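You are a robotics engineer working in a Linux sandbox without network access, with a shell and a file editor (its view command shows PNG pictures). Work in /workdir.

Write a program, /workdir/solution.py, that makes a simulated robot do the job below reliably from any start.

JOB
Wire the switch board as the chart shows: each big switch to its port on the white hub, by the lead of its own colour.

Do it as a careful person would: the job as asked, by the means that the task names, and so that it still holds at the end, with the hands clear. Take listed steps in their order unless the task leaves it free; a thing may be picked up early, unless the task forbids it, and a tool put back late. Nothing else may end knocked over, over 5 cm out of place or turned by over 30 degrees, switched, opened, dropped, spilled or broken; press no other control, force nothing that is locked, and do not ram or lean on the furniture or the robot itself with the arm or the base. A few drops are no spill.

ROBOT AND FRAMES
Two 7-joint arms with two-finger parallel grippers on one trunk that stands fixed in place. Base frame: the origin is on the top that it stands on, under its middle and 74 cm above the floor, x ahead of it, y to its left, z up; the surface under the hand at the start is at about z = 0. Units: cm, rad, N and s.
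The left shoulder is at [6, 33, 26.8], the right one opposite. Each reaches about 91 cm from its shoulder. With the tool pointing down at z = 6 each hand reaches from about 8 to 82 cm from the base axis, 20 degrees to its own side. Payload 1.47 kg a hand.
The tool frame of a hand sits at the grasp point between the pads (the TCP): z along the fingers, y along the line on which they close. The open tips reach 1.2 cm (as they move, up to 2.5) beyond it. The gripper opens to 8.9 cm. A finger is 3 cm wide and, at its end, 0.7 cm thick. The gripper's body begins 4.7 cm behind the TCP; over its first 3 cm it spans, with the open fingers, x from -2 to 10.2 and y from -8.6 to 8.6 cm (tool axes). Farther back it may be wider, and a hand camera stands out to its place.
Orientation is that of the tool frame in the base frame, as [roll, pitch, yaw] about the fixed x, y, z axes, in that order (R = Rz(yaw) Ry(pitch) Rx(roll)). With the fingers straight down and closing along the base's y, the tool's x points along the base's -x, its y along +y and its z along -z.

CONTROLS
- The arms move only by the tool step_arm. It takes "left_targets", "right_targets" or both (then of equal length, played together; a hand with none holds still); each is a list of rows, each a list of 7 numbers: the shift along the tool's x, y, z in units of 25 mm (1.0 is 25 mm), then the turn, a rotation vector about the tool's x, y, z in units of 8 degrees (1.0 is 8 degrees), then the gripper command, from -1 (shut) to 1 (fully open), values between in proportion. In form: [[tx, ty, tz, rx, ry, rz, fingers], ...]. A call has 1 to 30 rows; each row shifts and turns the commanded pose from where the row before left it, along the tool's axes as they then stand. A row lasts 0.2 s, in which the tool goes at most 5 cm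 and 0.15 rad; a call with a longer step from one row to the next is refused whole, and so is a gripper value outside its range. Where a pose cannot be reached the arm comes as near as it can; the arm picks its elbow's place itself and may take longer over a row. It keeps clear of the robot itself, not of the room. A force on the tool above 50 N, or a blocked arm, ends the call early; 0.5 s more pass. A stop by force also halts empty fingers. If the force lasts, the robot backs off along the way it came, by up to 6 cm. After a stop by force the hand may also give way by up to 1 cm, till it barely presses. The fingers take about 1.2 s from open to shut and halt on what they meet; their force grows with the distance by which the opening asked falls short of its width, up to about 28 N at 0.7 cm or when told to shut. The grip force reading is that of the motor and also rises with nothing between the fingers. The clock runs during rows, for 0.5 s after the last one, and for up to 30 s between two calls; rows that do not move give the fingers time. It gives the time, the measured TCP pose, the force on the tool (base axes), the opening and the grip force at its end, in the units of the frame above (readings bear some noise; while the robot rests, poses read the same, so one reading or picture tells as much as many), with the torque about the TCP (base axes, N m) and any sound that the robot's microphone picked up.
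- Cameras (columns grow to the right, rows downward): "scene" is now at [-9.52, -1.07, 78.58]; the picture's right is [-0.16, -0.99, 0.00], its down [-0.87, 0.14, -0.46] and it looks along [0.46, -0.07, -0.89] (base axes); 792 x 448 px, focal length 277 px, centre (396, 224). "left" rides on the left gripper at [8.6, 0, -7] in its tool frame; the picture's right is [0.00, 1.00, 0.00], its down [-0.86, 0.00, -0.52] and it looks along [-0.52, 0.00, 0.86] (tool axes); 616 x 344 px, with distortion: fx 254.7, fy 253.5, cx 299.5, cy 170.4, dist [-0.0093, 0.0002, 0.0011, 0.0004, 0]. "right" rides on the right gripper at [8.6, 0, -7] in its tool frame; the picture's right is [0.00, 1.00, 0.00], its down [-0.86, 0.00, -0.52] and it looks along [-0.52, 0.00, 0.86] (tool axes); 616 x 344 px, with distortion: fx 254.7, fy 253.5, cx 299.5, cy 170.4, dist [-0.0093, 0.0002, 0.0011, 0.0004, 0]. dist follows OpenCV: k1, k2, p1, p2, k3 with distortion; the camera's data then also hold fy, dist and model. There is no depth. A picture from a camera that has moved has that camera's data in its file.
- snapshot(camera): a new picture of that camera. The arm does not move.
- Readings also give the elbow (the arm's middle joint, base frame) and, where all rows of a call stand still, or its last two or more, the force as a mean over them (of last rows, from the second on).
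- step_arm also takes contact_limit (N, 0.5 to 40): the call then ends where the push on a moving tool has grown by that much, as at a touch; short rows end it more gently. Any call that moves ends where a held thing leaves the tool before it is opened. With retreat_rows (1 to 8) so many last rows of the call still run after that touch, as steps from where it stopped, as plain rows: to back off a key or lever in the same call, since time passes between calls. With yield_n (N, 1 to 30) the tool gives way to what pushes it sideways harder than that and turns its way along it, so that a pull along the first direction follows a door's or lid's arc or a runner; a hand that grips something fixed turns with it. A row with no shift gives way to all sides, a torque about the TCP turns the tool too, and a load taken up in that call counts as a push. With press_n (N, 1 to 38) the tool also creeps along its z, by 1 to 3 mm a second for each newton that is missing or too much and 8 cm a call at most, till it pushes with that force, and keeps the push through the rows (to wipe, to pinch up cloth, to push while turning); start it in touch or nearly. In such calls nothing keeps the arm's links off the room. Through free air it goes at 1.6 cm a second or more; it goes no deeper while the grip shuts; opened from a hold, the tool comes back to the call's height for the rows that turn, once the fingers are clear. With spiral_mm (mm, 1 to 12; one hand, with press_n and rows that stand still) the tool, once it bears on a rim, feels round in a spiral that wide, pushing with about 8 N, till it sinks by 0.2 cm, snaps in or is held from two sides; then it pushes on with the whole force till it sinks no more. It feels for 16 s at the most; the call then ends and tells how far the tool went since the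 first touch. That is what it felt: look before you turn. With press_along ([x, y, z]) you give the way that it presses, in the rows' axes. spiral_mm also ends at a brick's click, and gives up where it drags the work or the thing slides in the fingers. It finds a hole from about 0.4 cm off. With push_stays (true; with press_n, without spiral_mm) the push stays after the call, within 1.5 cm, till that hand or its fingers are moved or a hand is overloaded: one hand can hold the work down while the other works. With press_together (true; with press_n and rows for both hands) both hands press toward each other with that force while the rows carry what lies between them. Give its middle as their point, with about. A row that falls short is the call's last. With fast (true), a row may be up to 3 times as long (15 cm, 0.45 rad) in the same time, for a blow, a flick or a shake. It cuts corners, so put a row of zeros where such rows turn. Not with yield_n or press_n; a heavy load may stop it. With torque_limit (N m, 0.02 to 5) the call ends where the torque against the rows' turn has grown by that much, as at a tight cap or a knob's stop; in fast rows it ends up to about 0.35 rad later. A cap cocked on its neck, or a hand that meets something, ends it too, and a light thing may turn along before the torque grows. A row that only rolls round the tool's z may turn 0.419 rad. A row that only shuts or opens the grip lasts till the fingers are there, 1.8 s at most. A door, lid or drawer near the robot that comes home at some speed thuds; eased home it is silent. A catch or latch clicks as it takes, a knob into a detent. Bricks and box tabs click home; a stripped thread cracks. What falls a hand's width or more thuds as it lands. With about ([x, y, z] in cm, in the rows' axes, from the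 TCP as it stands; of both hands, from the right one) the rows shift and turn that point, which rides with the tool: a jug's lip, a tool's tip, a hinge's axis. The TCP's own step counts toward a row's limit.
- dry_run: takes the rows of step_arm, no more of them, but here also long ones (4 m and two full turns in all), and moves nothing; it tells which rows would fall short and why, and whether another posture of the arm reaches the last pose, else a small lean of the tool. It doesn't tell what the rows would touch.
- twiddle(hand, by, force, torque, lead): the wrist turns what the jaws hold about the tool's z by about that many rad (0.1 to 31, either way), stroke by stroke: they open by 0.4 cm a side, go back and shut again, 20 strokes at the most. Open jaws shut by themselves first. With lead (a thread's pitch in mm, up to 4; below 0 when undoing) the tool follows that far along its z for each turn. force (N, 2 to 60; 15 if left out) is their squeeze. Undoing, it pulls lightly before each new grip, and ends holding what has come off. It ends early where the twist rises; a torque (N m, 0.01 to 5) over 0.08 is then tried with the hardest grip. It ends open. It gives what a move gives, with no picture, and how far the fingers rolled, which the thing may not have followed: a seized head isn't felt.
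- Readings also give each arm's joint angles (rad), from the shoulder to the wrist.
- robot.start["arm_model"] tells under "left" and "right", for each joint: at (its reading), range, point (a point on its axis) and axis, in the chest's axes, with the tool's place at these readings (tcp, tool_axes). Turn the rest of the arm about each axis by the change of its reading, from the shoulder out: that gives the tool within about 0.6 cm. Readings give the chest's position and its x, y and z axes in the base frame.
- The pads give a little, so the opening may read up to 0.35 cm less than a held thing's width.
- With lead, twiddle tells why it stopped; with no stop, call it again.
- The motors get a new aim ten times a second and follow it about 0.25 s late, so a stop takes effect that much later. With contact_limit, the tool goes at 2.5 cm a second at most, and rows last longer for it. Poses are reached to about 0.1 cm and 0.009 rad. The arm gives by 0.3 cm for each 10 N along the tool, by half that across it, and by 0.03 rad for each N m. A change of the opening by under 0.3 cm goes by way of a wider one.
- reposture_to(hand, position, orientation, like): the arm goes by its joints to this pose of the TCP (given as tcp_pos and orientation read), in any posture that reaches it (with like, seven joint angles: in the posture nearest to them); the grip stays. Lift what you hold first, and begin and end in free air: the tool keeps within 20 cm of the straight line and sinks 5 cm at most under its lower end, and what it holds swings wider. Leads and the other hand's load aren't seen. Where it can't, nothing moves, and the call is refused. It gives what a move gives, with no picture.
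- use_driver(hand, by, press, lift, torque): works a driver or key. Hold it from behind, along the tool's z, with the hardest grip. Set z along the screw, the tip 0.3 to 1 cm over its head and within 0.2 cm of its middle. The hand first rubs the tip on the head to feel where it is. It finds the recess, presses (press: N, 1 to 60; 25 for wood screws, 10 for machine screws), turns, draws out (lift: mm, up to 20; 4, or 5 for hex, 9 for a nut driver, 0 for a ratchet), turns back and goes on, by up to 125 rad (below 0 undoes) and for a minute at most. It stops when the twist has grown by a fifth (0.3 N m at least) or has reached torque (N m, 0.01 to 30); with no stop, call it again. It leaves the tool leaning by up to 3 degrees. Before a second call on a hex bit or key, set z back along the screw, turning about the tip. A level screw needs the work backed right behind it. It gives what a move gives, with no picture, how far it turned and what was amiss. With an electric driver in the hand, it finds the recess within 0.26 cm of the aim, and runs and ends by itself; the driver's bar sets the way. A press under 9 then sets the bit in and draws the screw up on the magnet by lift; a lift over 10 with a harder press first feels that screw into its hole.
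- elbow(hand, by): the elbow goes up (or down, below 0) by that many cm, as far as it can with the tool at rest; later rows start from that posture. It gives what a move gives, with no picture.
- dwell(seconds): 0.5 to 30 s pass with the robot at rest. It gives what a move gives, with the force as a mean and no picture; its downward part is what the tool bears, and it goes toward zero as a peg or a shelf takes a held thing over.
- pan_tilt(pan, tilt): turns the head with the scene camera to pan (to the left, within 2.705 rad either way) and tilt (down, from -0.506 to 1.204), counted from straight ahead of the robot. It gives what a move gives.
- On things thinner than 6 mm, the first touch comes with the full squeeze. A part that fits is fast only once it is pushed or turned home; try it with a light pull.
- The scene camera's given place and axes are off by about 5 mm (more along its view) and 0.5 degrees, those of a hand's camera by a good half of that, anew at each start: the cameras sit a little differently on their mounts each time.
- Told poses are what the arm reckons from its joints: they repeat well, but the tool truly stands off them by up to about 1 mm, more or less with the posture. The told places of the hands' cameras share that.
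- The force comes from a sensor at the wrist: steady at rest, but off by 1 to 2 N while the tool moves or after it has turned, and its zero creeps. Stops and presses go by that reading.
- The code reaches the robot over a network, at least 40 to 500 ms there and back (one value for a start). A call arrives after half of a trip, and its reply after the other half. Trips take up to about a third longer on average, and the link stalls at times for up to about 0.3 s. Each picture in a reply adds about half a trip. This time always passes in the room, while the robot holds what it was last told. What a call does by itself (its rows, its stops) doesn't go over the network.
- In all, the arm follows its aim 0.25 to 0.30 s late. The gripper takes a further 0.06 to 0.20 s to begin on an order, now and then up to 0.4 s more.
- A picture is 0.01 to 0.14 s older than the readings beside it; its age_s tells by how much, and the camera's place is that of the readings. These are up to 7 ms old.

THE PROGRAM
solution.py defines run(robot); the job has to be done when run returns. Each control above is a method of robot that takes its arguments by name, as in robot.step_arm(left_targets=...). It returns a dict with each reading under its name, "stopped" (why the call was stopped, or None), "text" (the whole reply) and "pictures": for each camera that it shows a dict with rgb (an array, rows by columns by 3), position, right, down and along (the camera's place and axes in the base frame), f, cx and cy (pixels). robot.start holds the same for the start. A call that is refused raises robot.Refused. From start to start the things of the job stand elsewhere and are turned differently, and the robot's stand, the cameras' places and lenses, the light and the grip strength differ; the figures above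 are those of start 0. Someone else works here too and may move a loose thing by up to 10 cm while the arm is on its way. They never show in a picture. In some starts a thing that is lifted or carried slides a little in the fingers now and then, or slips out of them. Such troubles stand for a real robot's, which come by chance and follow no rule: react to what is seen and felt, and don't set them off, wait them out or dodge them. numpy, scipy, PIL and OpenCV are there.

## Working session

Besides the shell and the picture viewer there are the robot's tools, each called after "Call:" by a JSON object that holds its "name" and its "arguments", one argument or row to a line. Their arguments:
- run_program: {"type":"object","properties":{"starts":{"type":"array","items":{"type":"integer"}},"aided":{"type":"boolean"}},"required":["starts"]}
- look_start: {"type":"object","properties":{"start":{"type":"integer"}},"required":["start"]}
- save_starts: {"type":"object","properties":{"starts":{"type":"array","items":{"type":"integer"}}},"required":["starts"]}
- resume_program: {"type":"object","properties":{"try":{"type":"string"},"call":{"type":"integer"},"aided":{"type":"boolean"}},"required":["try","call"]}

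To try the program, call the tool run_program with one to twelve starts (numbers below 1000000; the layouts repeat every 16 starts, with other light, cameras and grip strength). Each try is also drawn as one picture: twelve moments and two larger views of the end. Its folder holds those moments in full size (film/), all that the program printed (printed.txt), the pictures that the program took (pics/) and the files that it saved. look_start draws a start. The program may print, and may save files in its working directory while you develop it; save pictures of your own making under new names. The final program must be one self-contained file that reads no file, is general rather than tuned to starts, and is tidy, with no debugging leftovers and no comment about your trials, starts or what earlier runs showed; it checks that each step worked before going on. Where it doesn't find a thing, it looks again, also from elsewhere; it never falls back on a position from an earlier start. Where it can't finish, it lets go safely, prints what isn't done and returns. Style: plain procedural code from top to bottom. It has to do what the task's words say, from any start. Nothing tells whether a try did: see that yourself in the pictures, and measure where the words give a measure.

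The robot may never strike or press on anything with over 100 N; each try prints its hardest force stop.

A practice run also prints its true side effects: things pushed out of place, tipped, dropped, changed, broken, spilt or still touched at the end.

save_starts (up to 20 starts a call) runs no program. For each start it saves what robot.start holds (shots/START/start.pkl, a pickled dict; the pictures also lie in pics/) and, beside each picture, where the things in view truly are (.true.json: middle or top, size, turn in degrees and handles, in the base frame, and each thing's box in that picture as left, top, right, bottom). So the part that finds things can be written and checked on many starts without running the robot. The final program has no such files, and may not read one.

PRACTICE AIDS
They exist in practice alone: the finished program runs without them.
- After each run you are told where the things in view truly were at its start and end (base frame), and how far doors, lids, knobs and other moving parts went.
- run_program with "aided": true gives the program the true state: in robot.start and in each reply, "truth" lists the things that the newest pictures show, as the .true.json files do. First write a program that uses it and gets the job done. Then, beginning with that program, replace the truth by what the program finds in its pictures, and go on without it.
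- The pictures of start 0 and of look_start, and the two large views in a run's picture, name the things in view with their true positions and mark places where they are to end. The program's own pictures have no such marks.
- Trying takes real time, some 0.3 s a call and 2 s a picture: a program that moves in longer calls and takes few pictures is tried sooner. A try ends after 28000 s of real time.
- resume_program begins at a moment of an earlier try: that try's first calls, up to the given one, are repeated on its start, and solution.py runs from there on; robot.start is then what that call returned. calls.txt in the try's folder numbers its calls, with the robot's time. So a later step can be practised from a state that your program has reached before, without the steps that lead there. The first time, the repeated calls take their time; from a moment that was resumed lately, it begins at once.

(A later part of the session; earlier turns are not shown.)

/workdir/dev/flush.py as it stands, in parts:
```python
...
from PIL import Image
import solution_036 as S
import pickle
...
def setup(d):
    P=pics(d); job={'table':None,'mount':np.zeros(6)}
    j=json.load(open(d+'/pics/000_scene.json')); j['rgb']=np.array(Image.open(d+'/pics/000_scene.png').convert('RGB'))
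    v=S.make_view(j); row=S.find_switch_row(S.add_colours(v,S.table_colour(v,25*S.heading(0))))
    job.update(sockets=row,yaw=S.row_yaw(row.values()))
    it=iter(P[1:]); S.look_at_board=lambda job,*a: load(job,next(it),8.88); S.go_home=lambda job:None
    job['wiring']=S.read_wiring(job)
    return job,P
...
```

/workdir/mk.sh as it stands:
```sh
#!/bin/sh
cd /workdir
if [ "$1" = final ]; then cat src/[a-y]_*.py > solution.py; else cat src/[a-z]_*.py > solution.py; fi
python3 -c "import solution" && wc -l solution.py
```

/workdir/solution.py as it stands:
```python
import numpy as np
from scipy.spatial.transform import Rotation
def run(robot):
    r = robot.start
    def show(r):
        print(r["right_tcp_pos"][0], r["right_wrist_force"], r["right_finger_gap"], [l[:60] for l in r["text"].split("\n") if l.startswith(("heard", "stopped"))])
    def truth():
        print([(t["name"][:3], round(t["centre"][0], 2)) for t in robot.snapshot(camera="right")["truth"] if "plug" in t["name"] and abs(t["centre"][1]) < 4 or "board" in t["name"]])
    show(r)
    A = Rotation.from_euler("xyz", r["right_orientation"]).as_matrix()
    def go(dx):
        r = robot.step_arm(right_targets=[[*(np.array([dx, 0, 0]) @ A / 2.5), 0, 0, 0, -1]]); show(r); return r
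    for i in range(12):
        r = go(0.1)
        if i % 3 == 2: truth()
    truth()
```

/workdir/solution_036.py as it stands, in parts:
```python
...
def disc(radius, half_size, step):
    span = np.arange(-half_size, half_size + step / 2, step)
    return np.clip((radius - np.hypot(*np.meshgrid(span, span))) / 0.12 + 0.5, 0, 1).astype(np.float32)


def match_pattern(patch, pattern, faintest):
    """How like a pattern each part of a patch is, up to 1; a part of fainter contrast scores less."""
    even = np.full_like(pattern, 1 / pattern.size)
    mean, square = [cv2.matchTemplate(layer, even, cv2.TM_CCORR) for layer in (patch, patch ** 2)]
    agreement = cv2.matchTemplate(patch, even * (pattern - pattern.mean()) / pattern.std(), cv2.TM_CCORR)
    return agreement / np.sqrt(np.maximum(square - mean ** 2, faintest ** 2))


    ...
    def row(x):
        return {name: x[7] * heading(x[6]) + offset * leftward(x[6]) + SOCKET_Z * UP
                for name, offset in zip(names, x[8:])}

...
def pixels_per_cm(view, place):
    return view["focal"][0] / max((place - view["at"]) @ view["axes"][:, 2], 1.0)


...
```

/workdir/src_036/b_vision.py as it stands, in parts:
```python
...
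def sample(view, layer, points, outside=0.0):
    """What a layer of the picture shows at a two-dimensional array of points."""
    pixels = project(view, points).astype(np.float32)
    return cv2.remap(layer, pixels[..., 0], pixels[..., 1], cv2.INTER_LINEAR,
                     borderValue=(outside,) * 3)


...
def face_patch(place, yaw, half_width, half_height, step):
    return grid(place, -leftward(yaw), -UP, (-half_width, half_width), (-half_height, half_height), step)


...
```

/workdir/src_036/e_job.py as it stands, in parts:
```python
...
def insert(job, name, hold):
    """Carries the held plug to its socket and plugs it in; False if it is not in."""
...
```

Call:
{"name": "resume_program", "arguments": {
  "try": "035_start128",
  "call": 182,
  "aided": true
}}

```text
start 128: the program ran to its end; ended at 390 s after 17 calls; force stops 0; side effects: switch red lead b is still touched; picture: runs/042_start128/film.png
truly, at the start (base frame, cm): yellow lead middle [24.0, 17.6, 0.3]; yellow plug middle [34.1, 25.5, 0.6], turned 121.0 degrees; yellow plug middle [35.3, 20.1, 0.6], turned 119.0 degrees; red lead middle [24.5, 10.4, 0.4]; red plug middle [37.2, 12.7, 0.6], turned 93.0 degrees; red plug middle [35.6, 8.0, 0.6], turned 95.0 degrees; orange lead middle [28.7, 3.3, 0.3]; orange plug middle [40.5, 2.0, 0.6], turned 70.0 degrees; orange plug middle [39.5, -3.2, 0.6], turned 68.0 degrees; green lead middle [27.2, -13.6, 0.4]; green plug middle [38.8, -10.2, 0.6], turned 97.0 degrees; green plug middle [39.4, -15.5, 0.6], turned 91.0 degrees; blue lead middle [29.2, -20.0, 0.3]; blue plug middle [41.4, -19.5, 0.6], turned 82.0 degrees; blue plug middle [40.4, -24.9, 0.6], turned 79.0 degrees; switch board middle [50.8, -0.1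, 3.1], turned -89.0 degrees
truly, at the end (base frame, cm): yellow lead middle [27.3, 13.6, 0.3]; yellow plug middle [33.8, 25.2, 0.6], turned 137.0 degrees; yellow plug middle [35.8, 20.4, 0.6], turned 145.0 degrees; red lead middle [32.0, 5.0, 0.8]; red plug middle [41.0, 13.7, 0.6], turned 104.0 degrees; red plug middle [45.7, -0.1, 3.3], turned 91.0 degrees; orange lead middle [37.0, -10.3, 1.9]; orange plug middle [45.7, -3.1, 3.3], turned 90.0 degrees; orange plug middle [45.9, -24.6, 3.3], turned 90.0 degrees; green lead middle [35.9, -1.6, 1.7]; green plug middle [45.6, 10.4, 3.3], turned 91.0 degrees; green plug middle [45.7, -9.1, 3.3], turned 91.0 degrees; blue lead middle [29.2, -20.0, 0.3]; blue plug middle [41.4, -19.5, 0.6], turned 82.0 degrees; blue plug middle [40.4, -24.9, 0.6], turned 79.0 degrees; switch board middle [50.8, -0.1, 3.1], turned -89.0 degrees
44.37 [4.7, 1.3, -1.7] 1.19 ['heard: snap', 'stopped in row 9 (right hand): the force on the tool changed']
44.37 [2.7, 0.5, -0.2] 1.19 []
44.37 [0.7, -0.1, 0.4] 1.19 []
44.38 [-2.2, -0.4, 0.9] 1.19 []
[('red', 45.5), ('ora', 45.7), ('swi', 50.8)]
44.38 [-5.0, -1.4, 3.6] 1.19 []
44.38 [-6.7, -1.9, 4.0] 1.19 []
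44.38 [-7.0, -2.1, 4.4] 1.19 []
[('red', 45.5), ('ora', 45.7), ('swi', 50.8)]
44.55 [-8.4, -2.8, 5.6] 1.19 []
44.55 [-8.4, -3.2, 5.2] 1.19 []
44.55 [-11.1, -4.1, 6.6] 1.19 []
[('red', 45.7), ('ora', 45.7), ('swi', 50.8)]
44.56 [-12.9, -4.5, 7.2] 1.19 []
44.56 [-14.8, -4.5, 7.5] 1.19 []
44.57 [-16.0, -4.9, 8.0] 1.19 []
[('red', 45.7), ('ora', 45.7), ('swi', 50.8)]
[('red', 45.7), ('ora', 45.7), ('swi', 50.8)]
```

View /workdir/v/a.png

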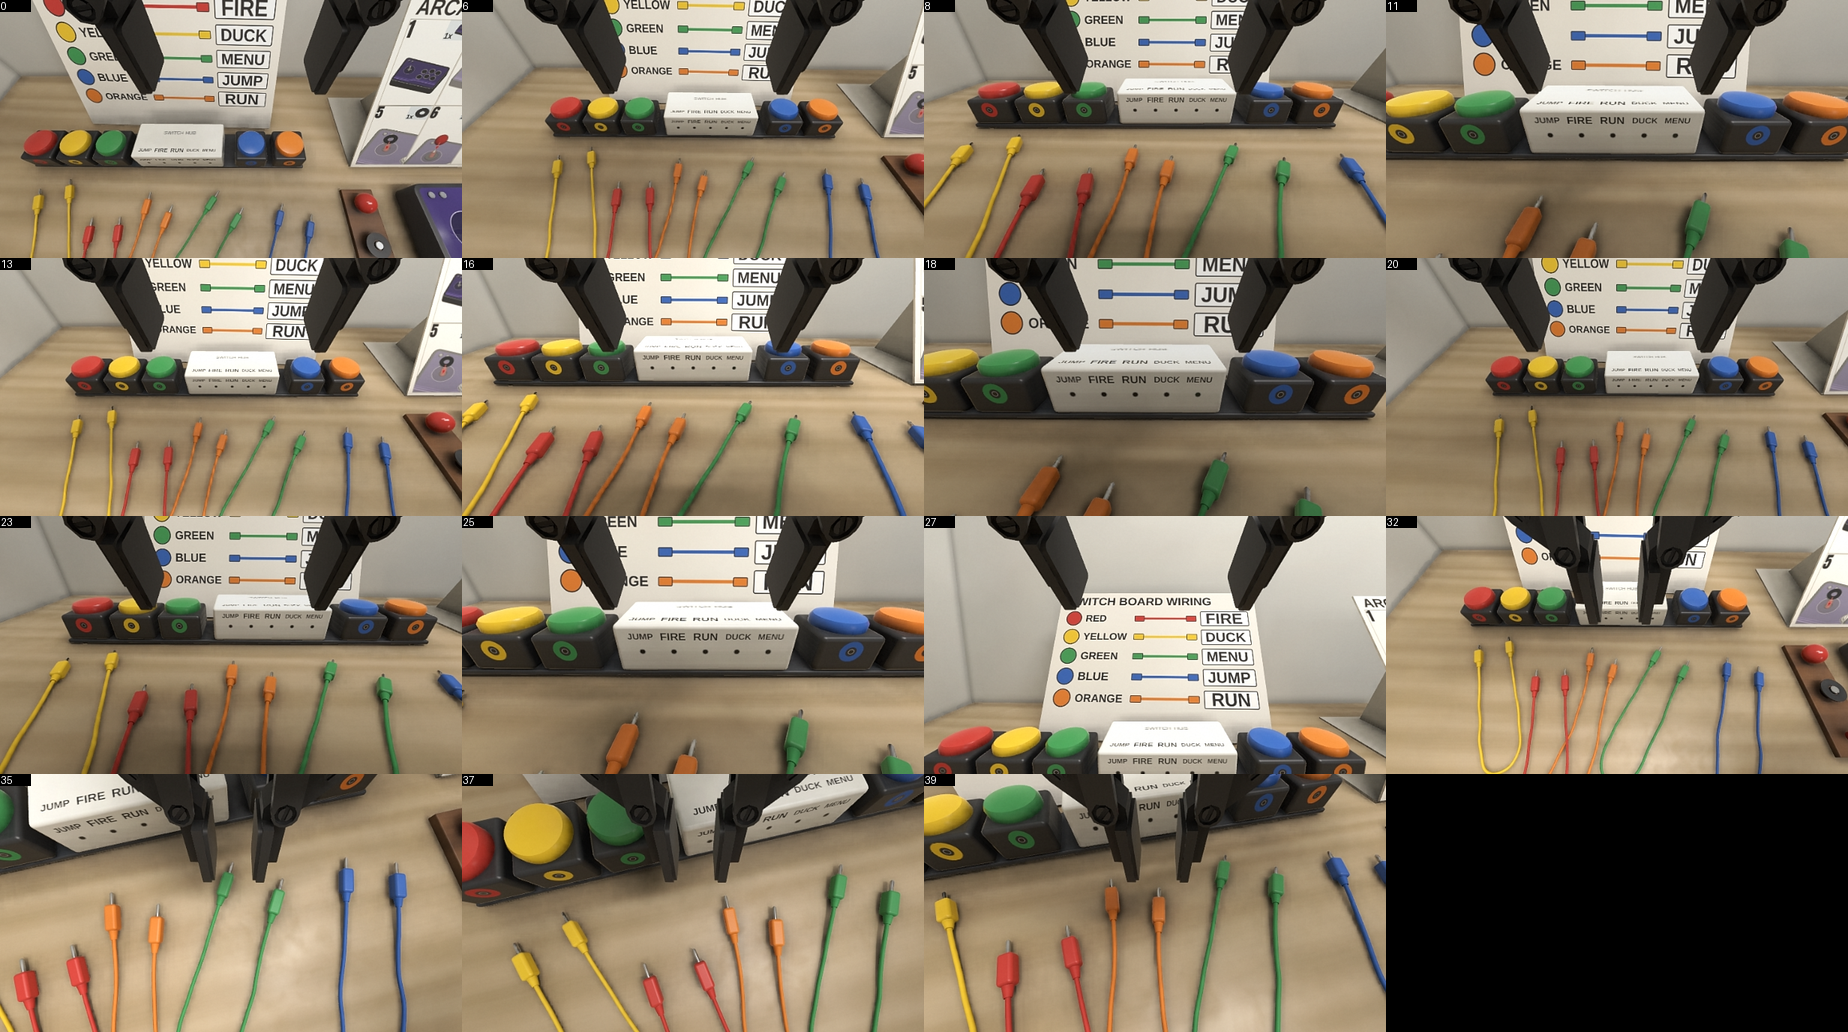

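```bash
cd /workdir && ./mk.sh final && sed -i 's/import solution_036 as S/import solution as S/' dev/flush.py && cat > dev/mb.py <<'E'
import sys,glob,numpy as np
sys.path.insert(0,'dev')
import flush; S=flush.S
np.set_printoptions(precision=3,suppress=True,linewidth=200)
log=[]
fm=S.fit_mount; fp=S.find_ports; mb=S.measure_board
def fit(v,s,k):
    r=fm(v,s,k); log.append('n%d sc%.2f'%(len(s),r[2])); 
    if len(s)>5: log.append(str(r[0]))
    return r
def ports(*a):
    r=fp(*a)
    if r is None: log.append('NOPORTS')
    return r
def meas(*a):
    r=mb(*a); log.append('| ok' if r else '| FAIL'); return r
S.fit_mount=fit;S.find_ports=ports;S.measure_board=meas
for r in sys.argv[1:]:
    for d in sorted(glob.glob('runs/%03d_start*'%int(r))):
        log.clear()
        try: j=flush.setup(d)[0]
        except Exception as e: log.append(repr(e))
        print(d[5:],*log)
E
python dev/mb.py 24 25 35 36 31 33 34
```

```text
1210 solution.py
024_start100 | FAIL n5 sc0.23 n26 sc0.33 [-0.482 -0.231  0.692 -0.004 -0.006 -0.005] | ok
024_start101 n5 sc0.19 n26 sc0.27 [ 0.365 -0.141 -0.461 -0.004 -0.002 -0.009] | ok
024_start102 n5 sc0.21 n27 sc0.23 [-0.418  0.239  0.391  0.    -0.004  0.007] | ok
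024_start103 | FAIL | FAIL n5 sc0.16 n26 sc0.19 [ 0.22   0.119  0.381  0.001 -0.004  0.001] | ok
024_start96 n5 sc0.15 n26 sc0.20 [-0.085  0.43  -0.129 -0.001  0.005 -0.001] | ok
024_start97 n5 sc0.27 n26 sc0.23 [-0.422 -0.079  0.805 -0.005 -0.002  0.   ] | ok
024_start98 n5 sc0.19 n26 sc0.27 [-0.168  0.098  0.248 -0.004 -0.009  0.003] | ok
024_start99 n5 sc0.19 n27 sc0.21 [-0.229 -0.021  0.202  0.002 -0.006 -0.007] | ok
025_start104 n5 sc0.12 n26 sc0.17 [ 0.132 -0.191 -0.001 -0.001 -0.006 -0.002] | ok
025_start105 n5 sc0.16 n26 sc0.21 [-0.221 -0.125  0.299 -0.004 -0.007  0.   ] | ok
025_start106 n5 sc0.20 n26 sc0.20 [-0.262 -0.055  0.597 -0.002 -0.004 -0.   ] | ok
025_start107 n5 sc0.17 n17 sc0.20 [ 0.424 -0.138  0.129 -0.004 -0.003 -0.002] | ok
025_start108 n5 sc0.23 n26 sc0.26 [-0.433  0.241  0.522 -0.002  0.004  0.001] | ok
025_start109 n5 sc0.25 n26 sc0.22 [ 0.079 -0.314  0.324  0.002 -0.002 -0.004] | ok
025_start110 n5 sc0.21 n26 sc0.18 [-0.141  0.257  0.529 -0.003  0.001 -0.004] | ok
025_start111 n5 sc0.17 n26 sc0.15 [-0.098  0.056  0.318  0.004 -0.002 -0.003] | ok
035_start128 n5 sc0.25 n27 sc0.23 [ 0.081 -0.248 -0.344  0.002 -0.004 -0.006] | ok
035_start129 | FAIL n5 sc0.18 n27 sc0.19 [ 0.094  0.005 -0.132 -0.002 -0.002  0.005] | ok
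035_start130 n5 sc0.09 n26 sc0.09 [ 0.025  0.137 -0.035 -0.001 -0.001 -0.001] | ok
035_start131 n5 sc0.27 n26 sc0.22 [-0.391  0.199  0.508  0.001  0.003 -0.003] | ok
035_start132 n5 sc0.16 n26 sc0.15 [-0.006 -0.127  0.297  0.002  0.002 -0.   ] | ok
035_start133 n5 sc0.14 n26 sc0.16 [ 0.002  0.264  0.023 -0.001 -0.004 -0.005] | ok
035_start134 n5 sc0.14 n26 sc0.15 [ 0.187 -0.255  0.053 -0.     0.002  0.001] | ok
035_start135 n5 sc0.23 n26 sc0.23 [ 0.2   -0.042  0.609  0.005 -0.006 -0.002] | ok
036_start136 n5 sc0.11 n27 sc0.13 [-0.091 -0.062  0.188  0.001 -0.001 -0.002] | ok
036_start137 n5 sc0.13 n27 sc0.16 [-0.005 -0.089  0.117  0.002 -0.004  0.005] | ok
036_start138 n5 sc0.24 n24 sc0.27 [ 0.299 -0.386 -0.508  0.001 -0.001 -0.004] | ok
036_start139 n5 sc0.17 n26 sc0.18 [ 0.279 -0.296  0.035  0.001 -0.004  0.002] | ok
036_start140 n5 sc0.17 n27 sc0.15 [-0.223  0.11   0.443 -0.001 -0.002 -0.   ] | ok
036_start141 n5 sc0.17 n19 sc0.18 [ 0.175 -0.246 -0.032  0.002 -0.004 -0.004] | ok | FAIL | FAIL | FAIL
036_start142 n5 sc0.23 n26 sc0.23 [ 0.55  -0.216 -0.36  -0.006 -0.002 -0.003] | ok
036_start143 n5 sc0.17 n26 sc0.19 [-0.284  0.073 -0.065 -0.    -0.005 -0.007] | ok
031_start101 n5 sc0.18 n26 sc0.29 [ 0.359 -0.145 -0.462 -0.004 -0.002 -0.009] | ok
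031_start108 n5 sc0.23 n26 sc0.21 [-0.434  0.251  0.523 -0.002  0.004  0.001] | ok
031_start110 n5 sc0.21 n26 sc0.20 [-0.14   0.248  0.523 -0.003  0.002 -0.004] | ok
031_start22 n5 sc0.13 n26 sc0.19 [-0.079  0.018  0.121 -0.002 -0.003 -0.007] | ok
033_start101 n5 sc0.18 n26 sc0.28 [ 0.357 -0.143 -0.466 -0.004 -0.002 -0.009] | ok
033_start112 n5 sc0.17 n28 sc0.19 [-0.097 -0.001  0.115  0.002 -0.007 -0.002] | ok
033_start113 n5 sc0.13 n26 sc0.30 [ 0.219 -0.111 -0.212  0.003 -0.003  0.   ] | ok
033_start114 n5 sc0.19 n26 sc0.20 [ 0.109  0.088  0.244 -0.003 -0.001  0.001] | ok
033_start118 n5 sc0.14 n26 sc0.15 [ 0.096  0.074 -0.14   0.001 -0.004 -0.002] | ok
033_start121 n5 sc0.27 n27 sc0.26 [ 0.091 -0.412 -0.862  0.002  0.005 -0.001] | ok
033_start125 n5 sc0.18 n26 sc0.16 [-0.216  0.147  0.461  0.     0.002  0.003] | ok
033_start126 n5 sc0.13 n27 sc0.15 [-0.012  0.2   -0.205  0.001 -0.004 -0.002] | ok
034_start101 n5 sc0.19 n26 sc0.27 [ 0.37  -0.135 -0.452 -0.003 -0.004 -0.009] | ok
034_start113 n5 sc0.14 n25 sc0.29 [ 0.221 -0.118 -0.207  0.002 -0.004 -0.   ] | ok
034_start118 n5 sc0.12 n26 sc0.13 [ 0.079  0.054 -0.162 -0.    -0.002 -0.003] | ok
034_start125 n5 sc0.17 n26 sc0.16 [-0.221  0.149  0.462  0.001  0.002  0.003] | ok
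```

```bash
cd /workdir && cat > dev/rg.py <<'E'
import sys,glob,numpy as np,cv2
sys.path.insert(0,'dev')
import flush; S=flush.S
from PIL import Image
log=[];tiles=[]
fs=S.find_socket; pk=S.peak; last=[None]
def peak(s):
    last[0]=pk(s); return last[0]
def find(view,place,yaw,name,reach,narrow=False):
    r=fs(view,place,yaw,name,reach,narrow)
    if reach>=2:
        (row,col),sc=last[0]; log.append('%s%.2f(%.1f,%.1f)%s'%(name[0],sc,col*.025-reach,row*.025-reach,'!' if r is None else ''))
        if r is None or sc<0.76:
            g=S.face_patch(place,yaw,3.4,3.4,0.025)
            tiles.append(np.r_[S.sample(view,view['rgb'],g),np.dstack([255*S.sample(view,view[name],g)]*3)])
    return r
S.peak=peak;S.find_socket=find
for r in sys.argv[1:]:
    for d in sorted(glob.glob('runs/%03d_start*'%int(r))):
        log.clear()
        j=flush.setup(d)[0]
        print(d[5:],*log[:10])
if tiles: Image.fromarray(np.concatenate(tiles[:7],1).astype(np.uint8)).save('v/a.png')
E
python dev/rg.py 24 25 35 36
```

```text
024_start100 r0.83(0.1,0.0) o0.67(2.0,0.3)! y0.79(0.4,0.1) g0.81(0.3,0.1) b0.75(1.8,0.3) r0.83(0.1,0.0) o0.81(2.0,0.3) y0.78(0.3,0.1) g0.80(0.3,0.1) b0.75(1.7,0.3)
024_start101 r0.84(-0.3,0.5) o0.83(1.7,0.9) y0.77(-0.2,0.7) g0.77(0.1,0.6) b0.78(1.2,0.8)
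024_start102 r0.88(0.4,-0.2) o0.88(0.4,-0.4) y0.83(0.4,-0.2) g0.89(0.5,-0.2) b0.87(0.3,-0.4)
024_start103 r0.67(-2.0,0.4)! o0.80(0.7,0.1) y0.70(-1.7,0.4)! g0.79(-1.2,0.3) b0.86(0.4,0.1) r0.47(-2.0,0.4)! o0.80(0.6,0.2) y0.69(-1.8,0.4)! g0.78(-1.4,0.4) b0.87(0.3,0.2)
024_start96 r0.89(0.9,-0.4) o0.87(-0.3,-0.4) y0.84(0.6,-0.3) g0.89(0.7,-0.3) b0.86(-0.1,-0.4)
024_start97 r0.80(-1.6,0.4) o0.79(1.9,0.2) y0.71(-0.8,0.4) g0.79(-0.4,0.4) b0.85(1.2,0.2)
024_start98 r0.89(-0.8,0.2) o0.89(-0.4,-0.2) y0.81(-0.5,0.1) g0.83(-0.6,0.2) b0.86(-0.3,-0.1)
024_start99 r0.87(0.4,-0.2) o0.82(1.2,0.3) y0.79(0.4,-0.1) g0.87(0.4,0.1) b0.89(0.9,0.3)
025_start104 r0.86(-0.1,0.1) o0.84(-0.7,0.1) y0.77(-0.4,0.1) g0.85(-0.2,0.2) b0.88(-0.4,0.1)
025_start105 r0.84(-1.3,0.5) o0.87(0.3,0.1) y0.76(-0.6,0.4) g0.85(-0.5,0.3) b0.87(0.2,0.1)
025_start106 r0.80(-1.7,0.3) o0.82(1.3,0.4) y0.74(-1.1,0.2) g0.76(-1.1,0.3) b0.78(0.7,0.2)
025_start107 r0.87(1.5,-1.2) o0.84(-1.5,-1.3) y0.84(1.4,-1.3) g0.87(0.9,-1.2) b0.86(-1.0,-1.3)
025_start108 r0.88(-0.2,-0.4) o0.83(0.6,-0.2) y0.81(-0.3,-0.3) g0.84(-0.4,-0.2) b0.83(0.3,-0.3)
025_start109 r0.88(0.4,-0.6) o0.87(-0.3,-0.4) y0.81(0.3,-0.5) g0.86(0.2,-0.5) b0.88(-0.1,-0.5)
025_start110 r0.80(-0.5,-0.1) o0.79(1.9,0.2) y0.75(0.0,-0.0) g0.78(0.1,0.1) b0.76(1.5,0.2)
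025_start111 r0.86(-0.5,-0.3) o0.84(-0.2,0.1) y0.78(-0.3,-0.3) g0.87(-0.4,-0.2) b0.88(-0.3,-0.1)
035_start128 r0.86(0.8,-0.2) o0.85(-0.3,0.1) y0.81(0.6,-0.1) g0.85(0.5,-0.0) b0.87(-0.3,0.0)
035_start129 r0.89(-0.3,-0.4) o0.66(-2.0,-0.7)! y0.85(-0.4,-0.4) g0.89(-0.8,-0.4) b0.88(-1.8,-0.5) r0.89(-0.2,-0.4) o0.86(-2.0,-0.6) y0.85(-0.3,-0.4) g0.90(-0.7,-0.4) b0.88(-1.7,-0.5)
035_start130 r0.84(0.9,0.3) o0.86(1.1,0.1) y0.79(1.0,0.2) g0.79(1.2,0.4) b0.88(1.1,0.1)
035_start131 r0.76(-1.8,0.3) o0.80(0.8,0.5) y0.71(-1.5,0.4) g0.71(-1.1,0.5) b0.70(0.4,0.5)
035_start132 r0.86(-0.2,-0.2) o0.86(0.2,-0.1) y0.76(-0.3,-0.1) g0.84(-0.1,-0.1) b0.83(0.3,-0.0)
035_start133 r0.86(0.3,0.5) o0.87(1.8,0.5) y0.81(0.6,0.4) g0.80(0.7,0.6) b0.81(1.7,0.5)
035_start134 r0.86(-0.8,-0.3) o0.84(-1.0,-0.4) y0.78(-0.7,-0.2) g0.86(-0.7,-0.3) b0.92(-1.0,-0.3)
035_start135 r0.83(-0.9,-0.2) o0.86(1.2,0.1) y0.80(-0.6,-0.2) g0.75(-0.2,-0.1) b0.77(0.9,0.1)
036_start136 r0.88(0.8,-0.7) o0.87(-0.6,-0.6) y0.83(0.8,-0.6) g0.89(0.5,-0.6) b0.88(-0.7,-0.7)
036_start137 r0.87(1.2,-0.9) o0.85(-1.2,-0.8) y0.84(0.7,-0.9) g0.88(0.3,-0.8) b0.88(-0.9,-0.8)
036_start138 r0.86(0.9,-0.0) o0.87(0.1,0.0) y0.85(0.9,-0.1) g0.84(0.7,-0.1) b0.80(0.1,0.0)
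036_start139 r0.86(-0.8,-0.1) o0.87(-1.0,-0.4) y0.83(-0.6,-0.1) g0.84(-0.7,-0.2) b0.85(-0.9,-0.4)
036_start140 r0.87(1.4,-0.2) o0.88(1.4,-0.5) y0.80(1.2,-0.3) g0.83(1.4,-0.2) b0.86(1.3,-0.5)
036_start141 r0.88(0.2,-0.8) o0.86(-1.6,-0.5) y0.82(-0.2,-0.7) g0.89(-0.3,-0.6) b0.89(-1.4,-0.6) r0.00(-0.0,-0.0)! o0.88(0.0,0.0) y0.48(0.1,0.0)! g0.90(-0.0,-0.0) b0.93(-0.0,-0.0)
036_start142 r0.86(1.1,-0.8) o0.87(-1.3,-0.6) y0.84(0.8,-0.8) g0.87(0.1,-0.7) b0.86(-1.2,-0.7)
036_start143 r0.81(-0.3,0.5) o0.86(0.5,0.5) y0.79(0.1,0.4) g0.82(-0.0,0.6) b0.83(0.6,0.5)
```

View /workdir/v/a.png

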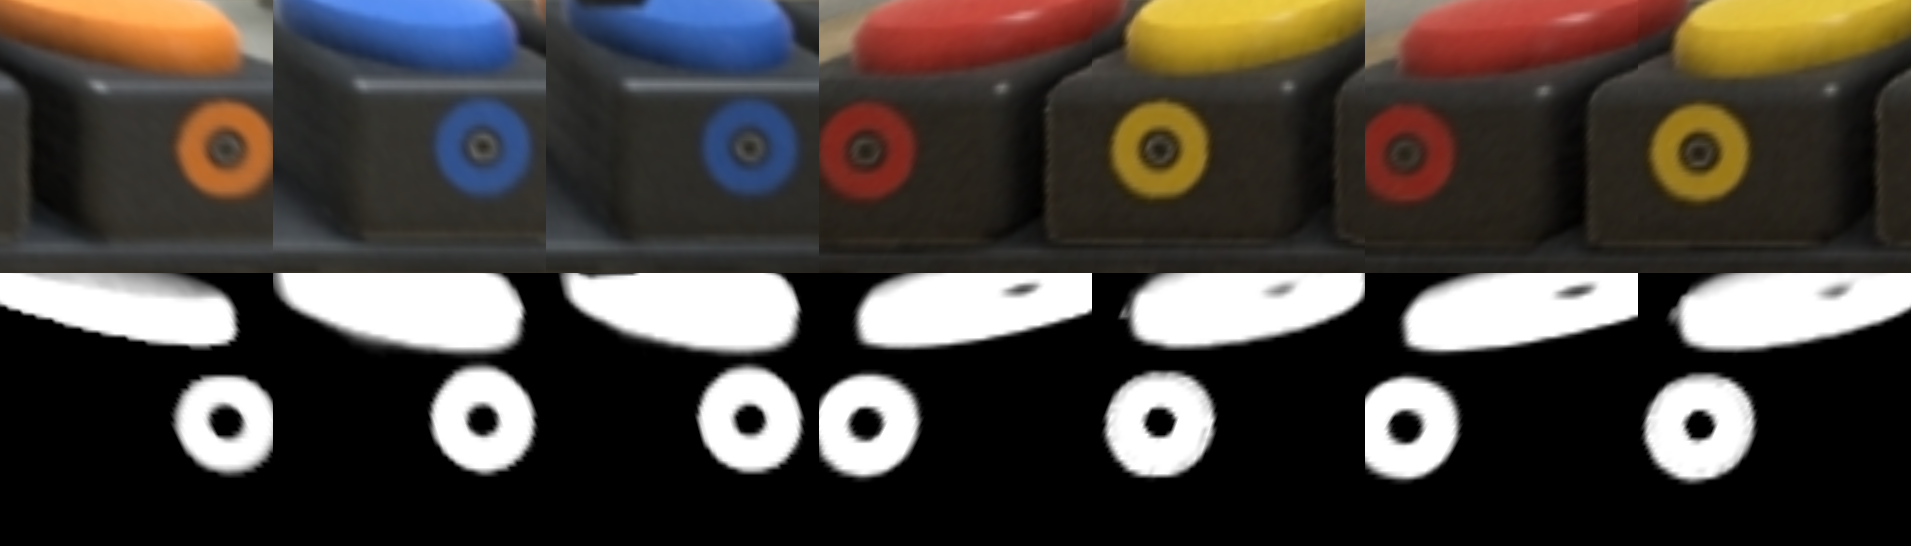

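```bash
cd /workdir && cat > dev/rg2.py <<'E'
import sys,glob,numpy as np,cv2
sys.path.insert(0,'dev')
import flush; S=flush.S
np.set_printoptions(precision=3,suppress=True,linewidth=200)
fs=S.find_socket; pk=S.peak; last=[None]; fm=S.fit_mount
def peak(s):
    last[0]=pk(s); return last[0]
def find(view,place,yaw,name,reach,narrow=False):
    r=fs(view,place,yaw,name,reach,narrow)
    (row,col),sc=last[0]; print('%s %.2f(%.1f,%.1f)%s'%(str(name)[0],sc,col*.025-reach,row*.025-reach,'!' if r is None else ''),end='  ')
    return r
def fit(v,s,k):
    r=fm(v,s,k); print('\n fit',len(s),r[0],'%.2f'%r[2],r[1]['red'],r[1]['orange']); return r
S.peak=peak;S.find_socket=find;S.fit_mount=fit
for d in sys.argv[1:]:
    print('\n==',d); flush.setup('runs/'+d)
E
python dev/rg2.py 036_start141 025_start107 036_start138 035_start131
```

```text
== 036_start141
r 0.88(0.2,-0.8)  o 0.86(-1.6,-0.5)  y 0.82(-0.2,-0.7)  g 0.89(-0.3,-0.6)  b 0.89(-1.4,-0.6)  
 fit 5 [ 0.146 -0.218 -0.067  0.004 -0.    -0.002] 0.17 [41.826 25.245  3.3  ] [ 41.763 -23.461   3.3  ]
0 0.99(0.0,-0.0)  1 0.98(-0.0,-0.0)  2 0.99(0.0,-0.0)  3 0.99(0.0,-0.0)  4 0.99(-0.0,-0.0)  r 0.82(0.0,-0.1)  o 0.74(0.1,-0.0)  y 0.66(-0.1,0.1)!  g 0.80(0.0,-0.1)  b 0.84(0.0,-0.1)  0 0.95(0.0,0.1)  1 0.95(0.0,0.1)  2 0.95(0.1,0.1)  3 0.95(0.1,0.1)  4 0.96(0.1,0.1)  r 0.87(0.0,-0.0)  y 0.76(-0.0,0.0)  g 0.86(0.0,-0.0)  g 0.91(0.1,-0.1)  b 0.93(-0.1,-0.1)  0 0.99(-0.0,0.0)  1 0.99(0.0,-0.0)  2 0.99(0.0,0.0)  3 0.99(0.0,0.0)  4 0.99(0.0,-0.0)  
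 fit 19 [ 0.175 -0.246 -0.032  0.002 -0.004 -0.004] 0.18 [42.012 25.451  3.3  ] [ 42.026 -23.562   3.3  ]
r 0.00(-0.0,-0.0)!  o 0.88(0.0,0.0)  y 0.48(0.1,0.0)!  g 0.90(-0.0,-0.0)  b 0.93(-0.0,-0.0)  r 0.00(-0.0,-0.0)!  o 0.46(-0.0,0.0)!  y 0.83(-0.0,0.0)  g 0.90(-0.0,0.0)  b 0.93(-0.0,0.0)  r 0.00(-0.0,-0.0)!  o 0.80(0.0,0.1)  y 0.00(-0.0,-0.0)!  g 0.57(0.0,0.0)!  b 0.09(-1.9,-1.9)!  
== 025_start107
r 0.87(1.5,-1.2)  o 0.84(-1.5,-1.3)  y 0.84(1.4,-1.3)  g 0.87(0.9,-1.2)  b 0.86(-1.0,-1.3)  
 fit 5 [ 0.401 -0.082  0.099 -0.001  0.     0.001] 0.17 [41.093 24.17   3.3  ] [ 40.924 -24.71    3.3  ]
0 0.98(-0.0,-0.0)  1 0.98(-0.0,-0.0)  2 0.99(0.0,-0.0)  3 0.99(0.0,-0.0)  4 0.99(-0.0,-0.0)  r 0.78(-0.0,0.1)  o 0.73(0.1,-0.0)  y 0.63(-0.1,0.3)!  g 0.79(0.0,0.0)  b 0.86(0.0,-0.1)  0 0.96(0.1,0.1)  1 0.95(0.1,0.1)  2 0.95(0.1,0.1)  3 0.95(0.1,0.1)  4 0.96(0.1,0.1)  y 0.82(-0.0,-0.0)  g 0.90(-0.0,-0.1)  b 0.94(-0.1,-0.1)  0 0.99(-0.0,-0.0)  1 0.99(-0.0,0.0)  2 0.99(-0.0,0.0)  3 0.99(0.0,0.0)  4 0.99(0.0,0.0)  
 fit 17 [ 0.424 -0.138  0.129 -0.004 -0.003 -0.002] 0.20 [41.114 24.29   3.3  ] [ 41.177 -24.767   3.3  ]

== 036_start138
r 0.86(0.9,-0.0)  o 0.87(0.1,0.0)  y 0.85(0.9,-0.1)  g 0.84(0.7,-0.1)  b 0.80(0.1,0.0)  
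 fit 5 [ 0.294 -0.345 -0.517  0.003  0.    -0.002] 0.24 [41.26  26.212  3.3  ] [ 41.734 -22.511   3.3  ]
0 0.96(0.0,0.0)  1 0.95(-0.0,0.0)  2 0.96(0.0,0.0)  3 0.96(0.0,0.0)  4 0.96(-0.0,0.0)  r 0.75(-0.0,0.1)  o 0.74(0.2,0.2)  y 0.67(-0.0,0.1)!  g 0.70(0.0,0.1)!  b 0.66(0.2,0.1)!  0 0.90(0.1,0.1)  1 0.90(0.1,0.0)  2 0.90(0.1,0.1)  3 0.89(0.1,0.1)  4 0.89(0.1,0.1)  r 0.85(0.0,-0.0)  o 0.87(0.0,0.0)  y 0.82(-0.0,0.0)  g 0.81(0.0,-0.0)  b 0.77(-0.0,-0.0)  0 0.94(-0.0,-0.0)  1 0.94(-0.0,-0.0)  2 0.95(0.0,-0.0)  3 0.95(0.0,-0.0)  4 0.94(0.0,-0.0)  g 0.88(0.0,0.0)  b 0.85(-0.0,-0.0)  0 0.96(-0.0,0.0)  1 0.96(0.0,0.0)  2 0.96(0.0,-0.0)  3 0.96(-0.0,-0.0)  4 0.96(-0.0,-0.0)  
 fit 24 [ 0.299 -0.386 -0.508  0.001 -0.001 -0.004] 0.27 [41.25 26.31  3.3 ] [ 41.753 -22.462   3.3  ]

== 035_start131
r 0.76(-1.8,0.3)  o 0.80(0.8,0.5)  y 0.71(-1.5,0.4)  g 0.71(-1.1,0.5)  b 0.70(0.4,0.5)  
 fit 5 [-0.385  0.217  0.517  0.002  0.002 -0.002] 0.27 [41.945 25.87   3.3  ] [ 40.87  -23.181   3.3  ]
0 0.96(0.0,-0.0)  1 0.96(0.0,-0.0)  2 0.97(0.0,-0.0)  3 0.97(0.0,-0.0)  4 0.97(-0.0,-0.0)  r 0.76(0.0,0.0)  o 0.76(0.0,0.1)  y 0.66(-0.0,0.1)!  g 0.72(0.0,0.0)  b 0.72(0.0,0.0)  0 0.92(0.0,-0.0)  1 0.92(0.0,-0.0)  2 0.91(0.0,-0.0)  3 0.91(0.0,-0.0)  4 0.90(0.0,-0.0)  r 0.84(-0.0,0.0)  o 0.87(0.0,0.0)  y 0.80(-0.0,0.0)  g 0.82(0.0,-0.0)  b 0.81(-0.0,-0.0)  0 0.95(0.0,-0.0)  1 0.95(0.0,-0.0)  2 0.95(0.0,-0.0)  3 0.95(0.0,-0.0)  4 0.95(0.0,-0.0)  g 0.89(-0.0,0.0)  b 0.89(-0.0,0.0)  0 0.97(0.0,-0.0)  1 0.97(0.0,-0.0)  2 0.97(0.0,-0.0)  3 0.97(0.0,-0.0)  4 0.97(0.0,-0.0)  
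 fit 26 [-0.391  0.199  0.508  0.001  0.003 -0.003] 0.22 [41.886 25.867  3.3  ] [ 40.813 -23.081   3.3  ]
```

```bash
cd /workdir && cmp solution.py solution_036.py && diff -r src src_036 && cat > dev/rg3.py <<'E'
import sys,glob,numpy as np,cv2
sys.path.insert(0,'dev')
import flush; S=flush.S
np.set_printoptions(precision=2,suppress=True,linewidth=200)
fs=S.find_socket; R=[]
B=(0,0.5,0.8,1.1,1.4,1.8)
def find(view,place,yaw,name,reach,narrow=False):
    if name in S.COLOURS:
        rr=4.0 if reach>=2 else reach; row=[]
        for size in (1.4,1.6):
          patch=S.sample(view,view[name],S.face_patch(place,yaw,rr+size,rr+size,0.025))
          for b in B:
            e=b/S.pixels_per_cm(view,place)
            sc=S.match_pattern(patch,S.disc(1.12+e,size,.025)-S.disc(.55-e,size,.025),0.15)
            r,c=np.unravel_index(sc.argmax(),sc.shape); m=sc.max(); sc[max(r-30,0):r+30,max(c-30,0):c+30]=0
            row.append((m,sc.max()))
        R.append((reach,S.pixels_per_cm(view,place),row))
    return fs(view,place,yaw,name,reach,narrow)
S.find_socket=find
for r in (24,25,35,36,33):
    for d in sorted(glob.glob('runs/%03d_start*'%r)):
        if '141' not in d: flush.setup(d)
re=np.array([r[0] for r in R]);pp=np.array([r[1] for r in R]);X=np.array([r[2] for r in R])
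for nm,m in (('wide',re>=2),('far',(re<2)&(pp<8.5)),('mid',(re<2)&(pp>=8.5)&(pp<12)),('near',(re<2)&(pp>=12))):
    print(nm,m.sum(),'%.1f'%pp[m].mean());print('  min',X[m,:,0].min(0));print('  med',np.median(X[m,:,0],0));print('  2nd',X[m,:,1].max(0))
E
python dev/rg3.py
```

```text
wide 215 9.6
  min [0.69 0.78 0.81 0.79 0.75 0.7  0.74 0.82 0.83 0.81 0.78 0.74]
  med [0.84 0.91 0.93 0.95 0.94 0.9  0.86 0.92 0.95 0.96 0.95 0.92]
  2nd [0.58 0.61 0.62 0.63 0.63 0.64 0.62 0.66 0.67 0.69 0.7  0.71]
far 195 7.4
  min [0.61 0.69 0.73 0.77 0.79 0.71 0.67 0.75 0.79 0.83 0.84 0.77]
  med [0.77 0.85 0.89 0.89 0.87 0.83 0.8  0.88 0.91 0.92 0.91 0.88]
  2nd [0.35 0.32 0.3  0.26 0.25 0.25 0.39 0.38 0.35 0.34 0.36 0.38]
mid 190 9.6
  min [0.77 0.86 0.9  0.89 0.86 0.8  0.8  0.88 0.92 0.91 0.89 0.84]
  med [0.85 0.93 0.95 0.95 0.94 0.9  0.87 0.94 0.96 0.96 0.96 0.92]
  2nd [0.1  0.1  0.1  0.1  0.12 0.13 0.15 0.18 0.18 0.2  0.22 0.24]
near 89 15.0
  min [0.82 0.88 0.91 0.91 0.89 0.84 0.84 0.9  0.93 0.92 0.9  0.86]
  med [0.91 0.95 0.96 0.96 0.95 0.93 0.92 0.96 0.97 0.97 0.96 0.94]
  2nd [0.19 0.2  0.2  0.2  0.2  0.21 0.13 0.13 0.14 0.15 0.16 0.18]
```

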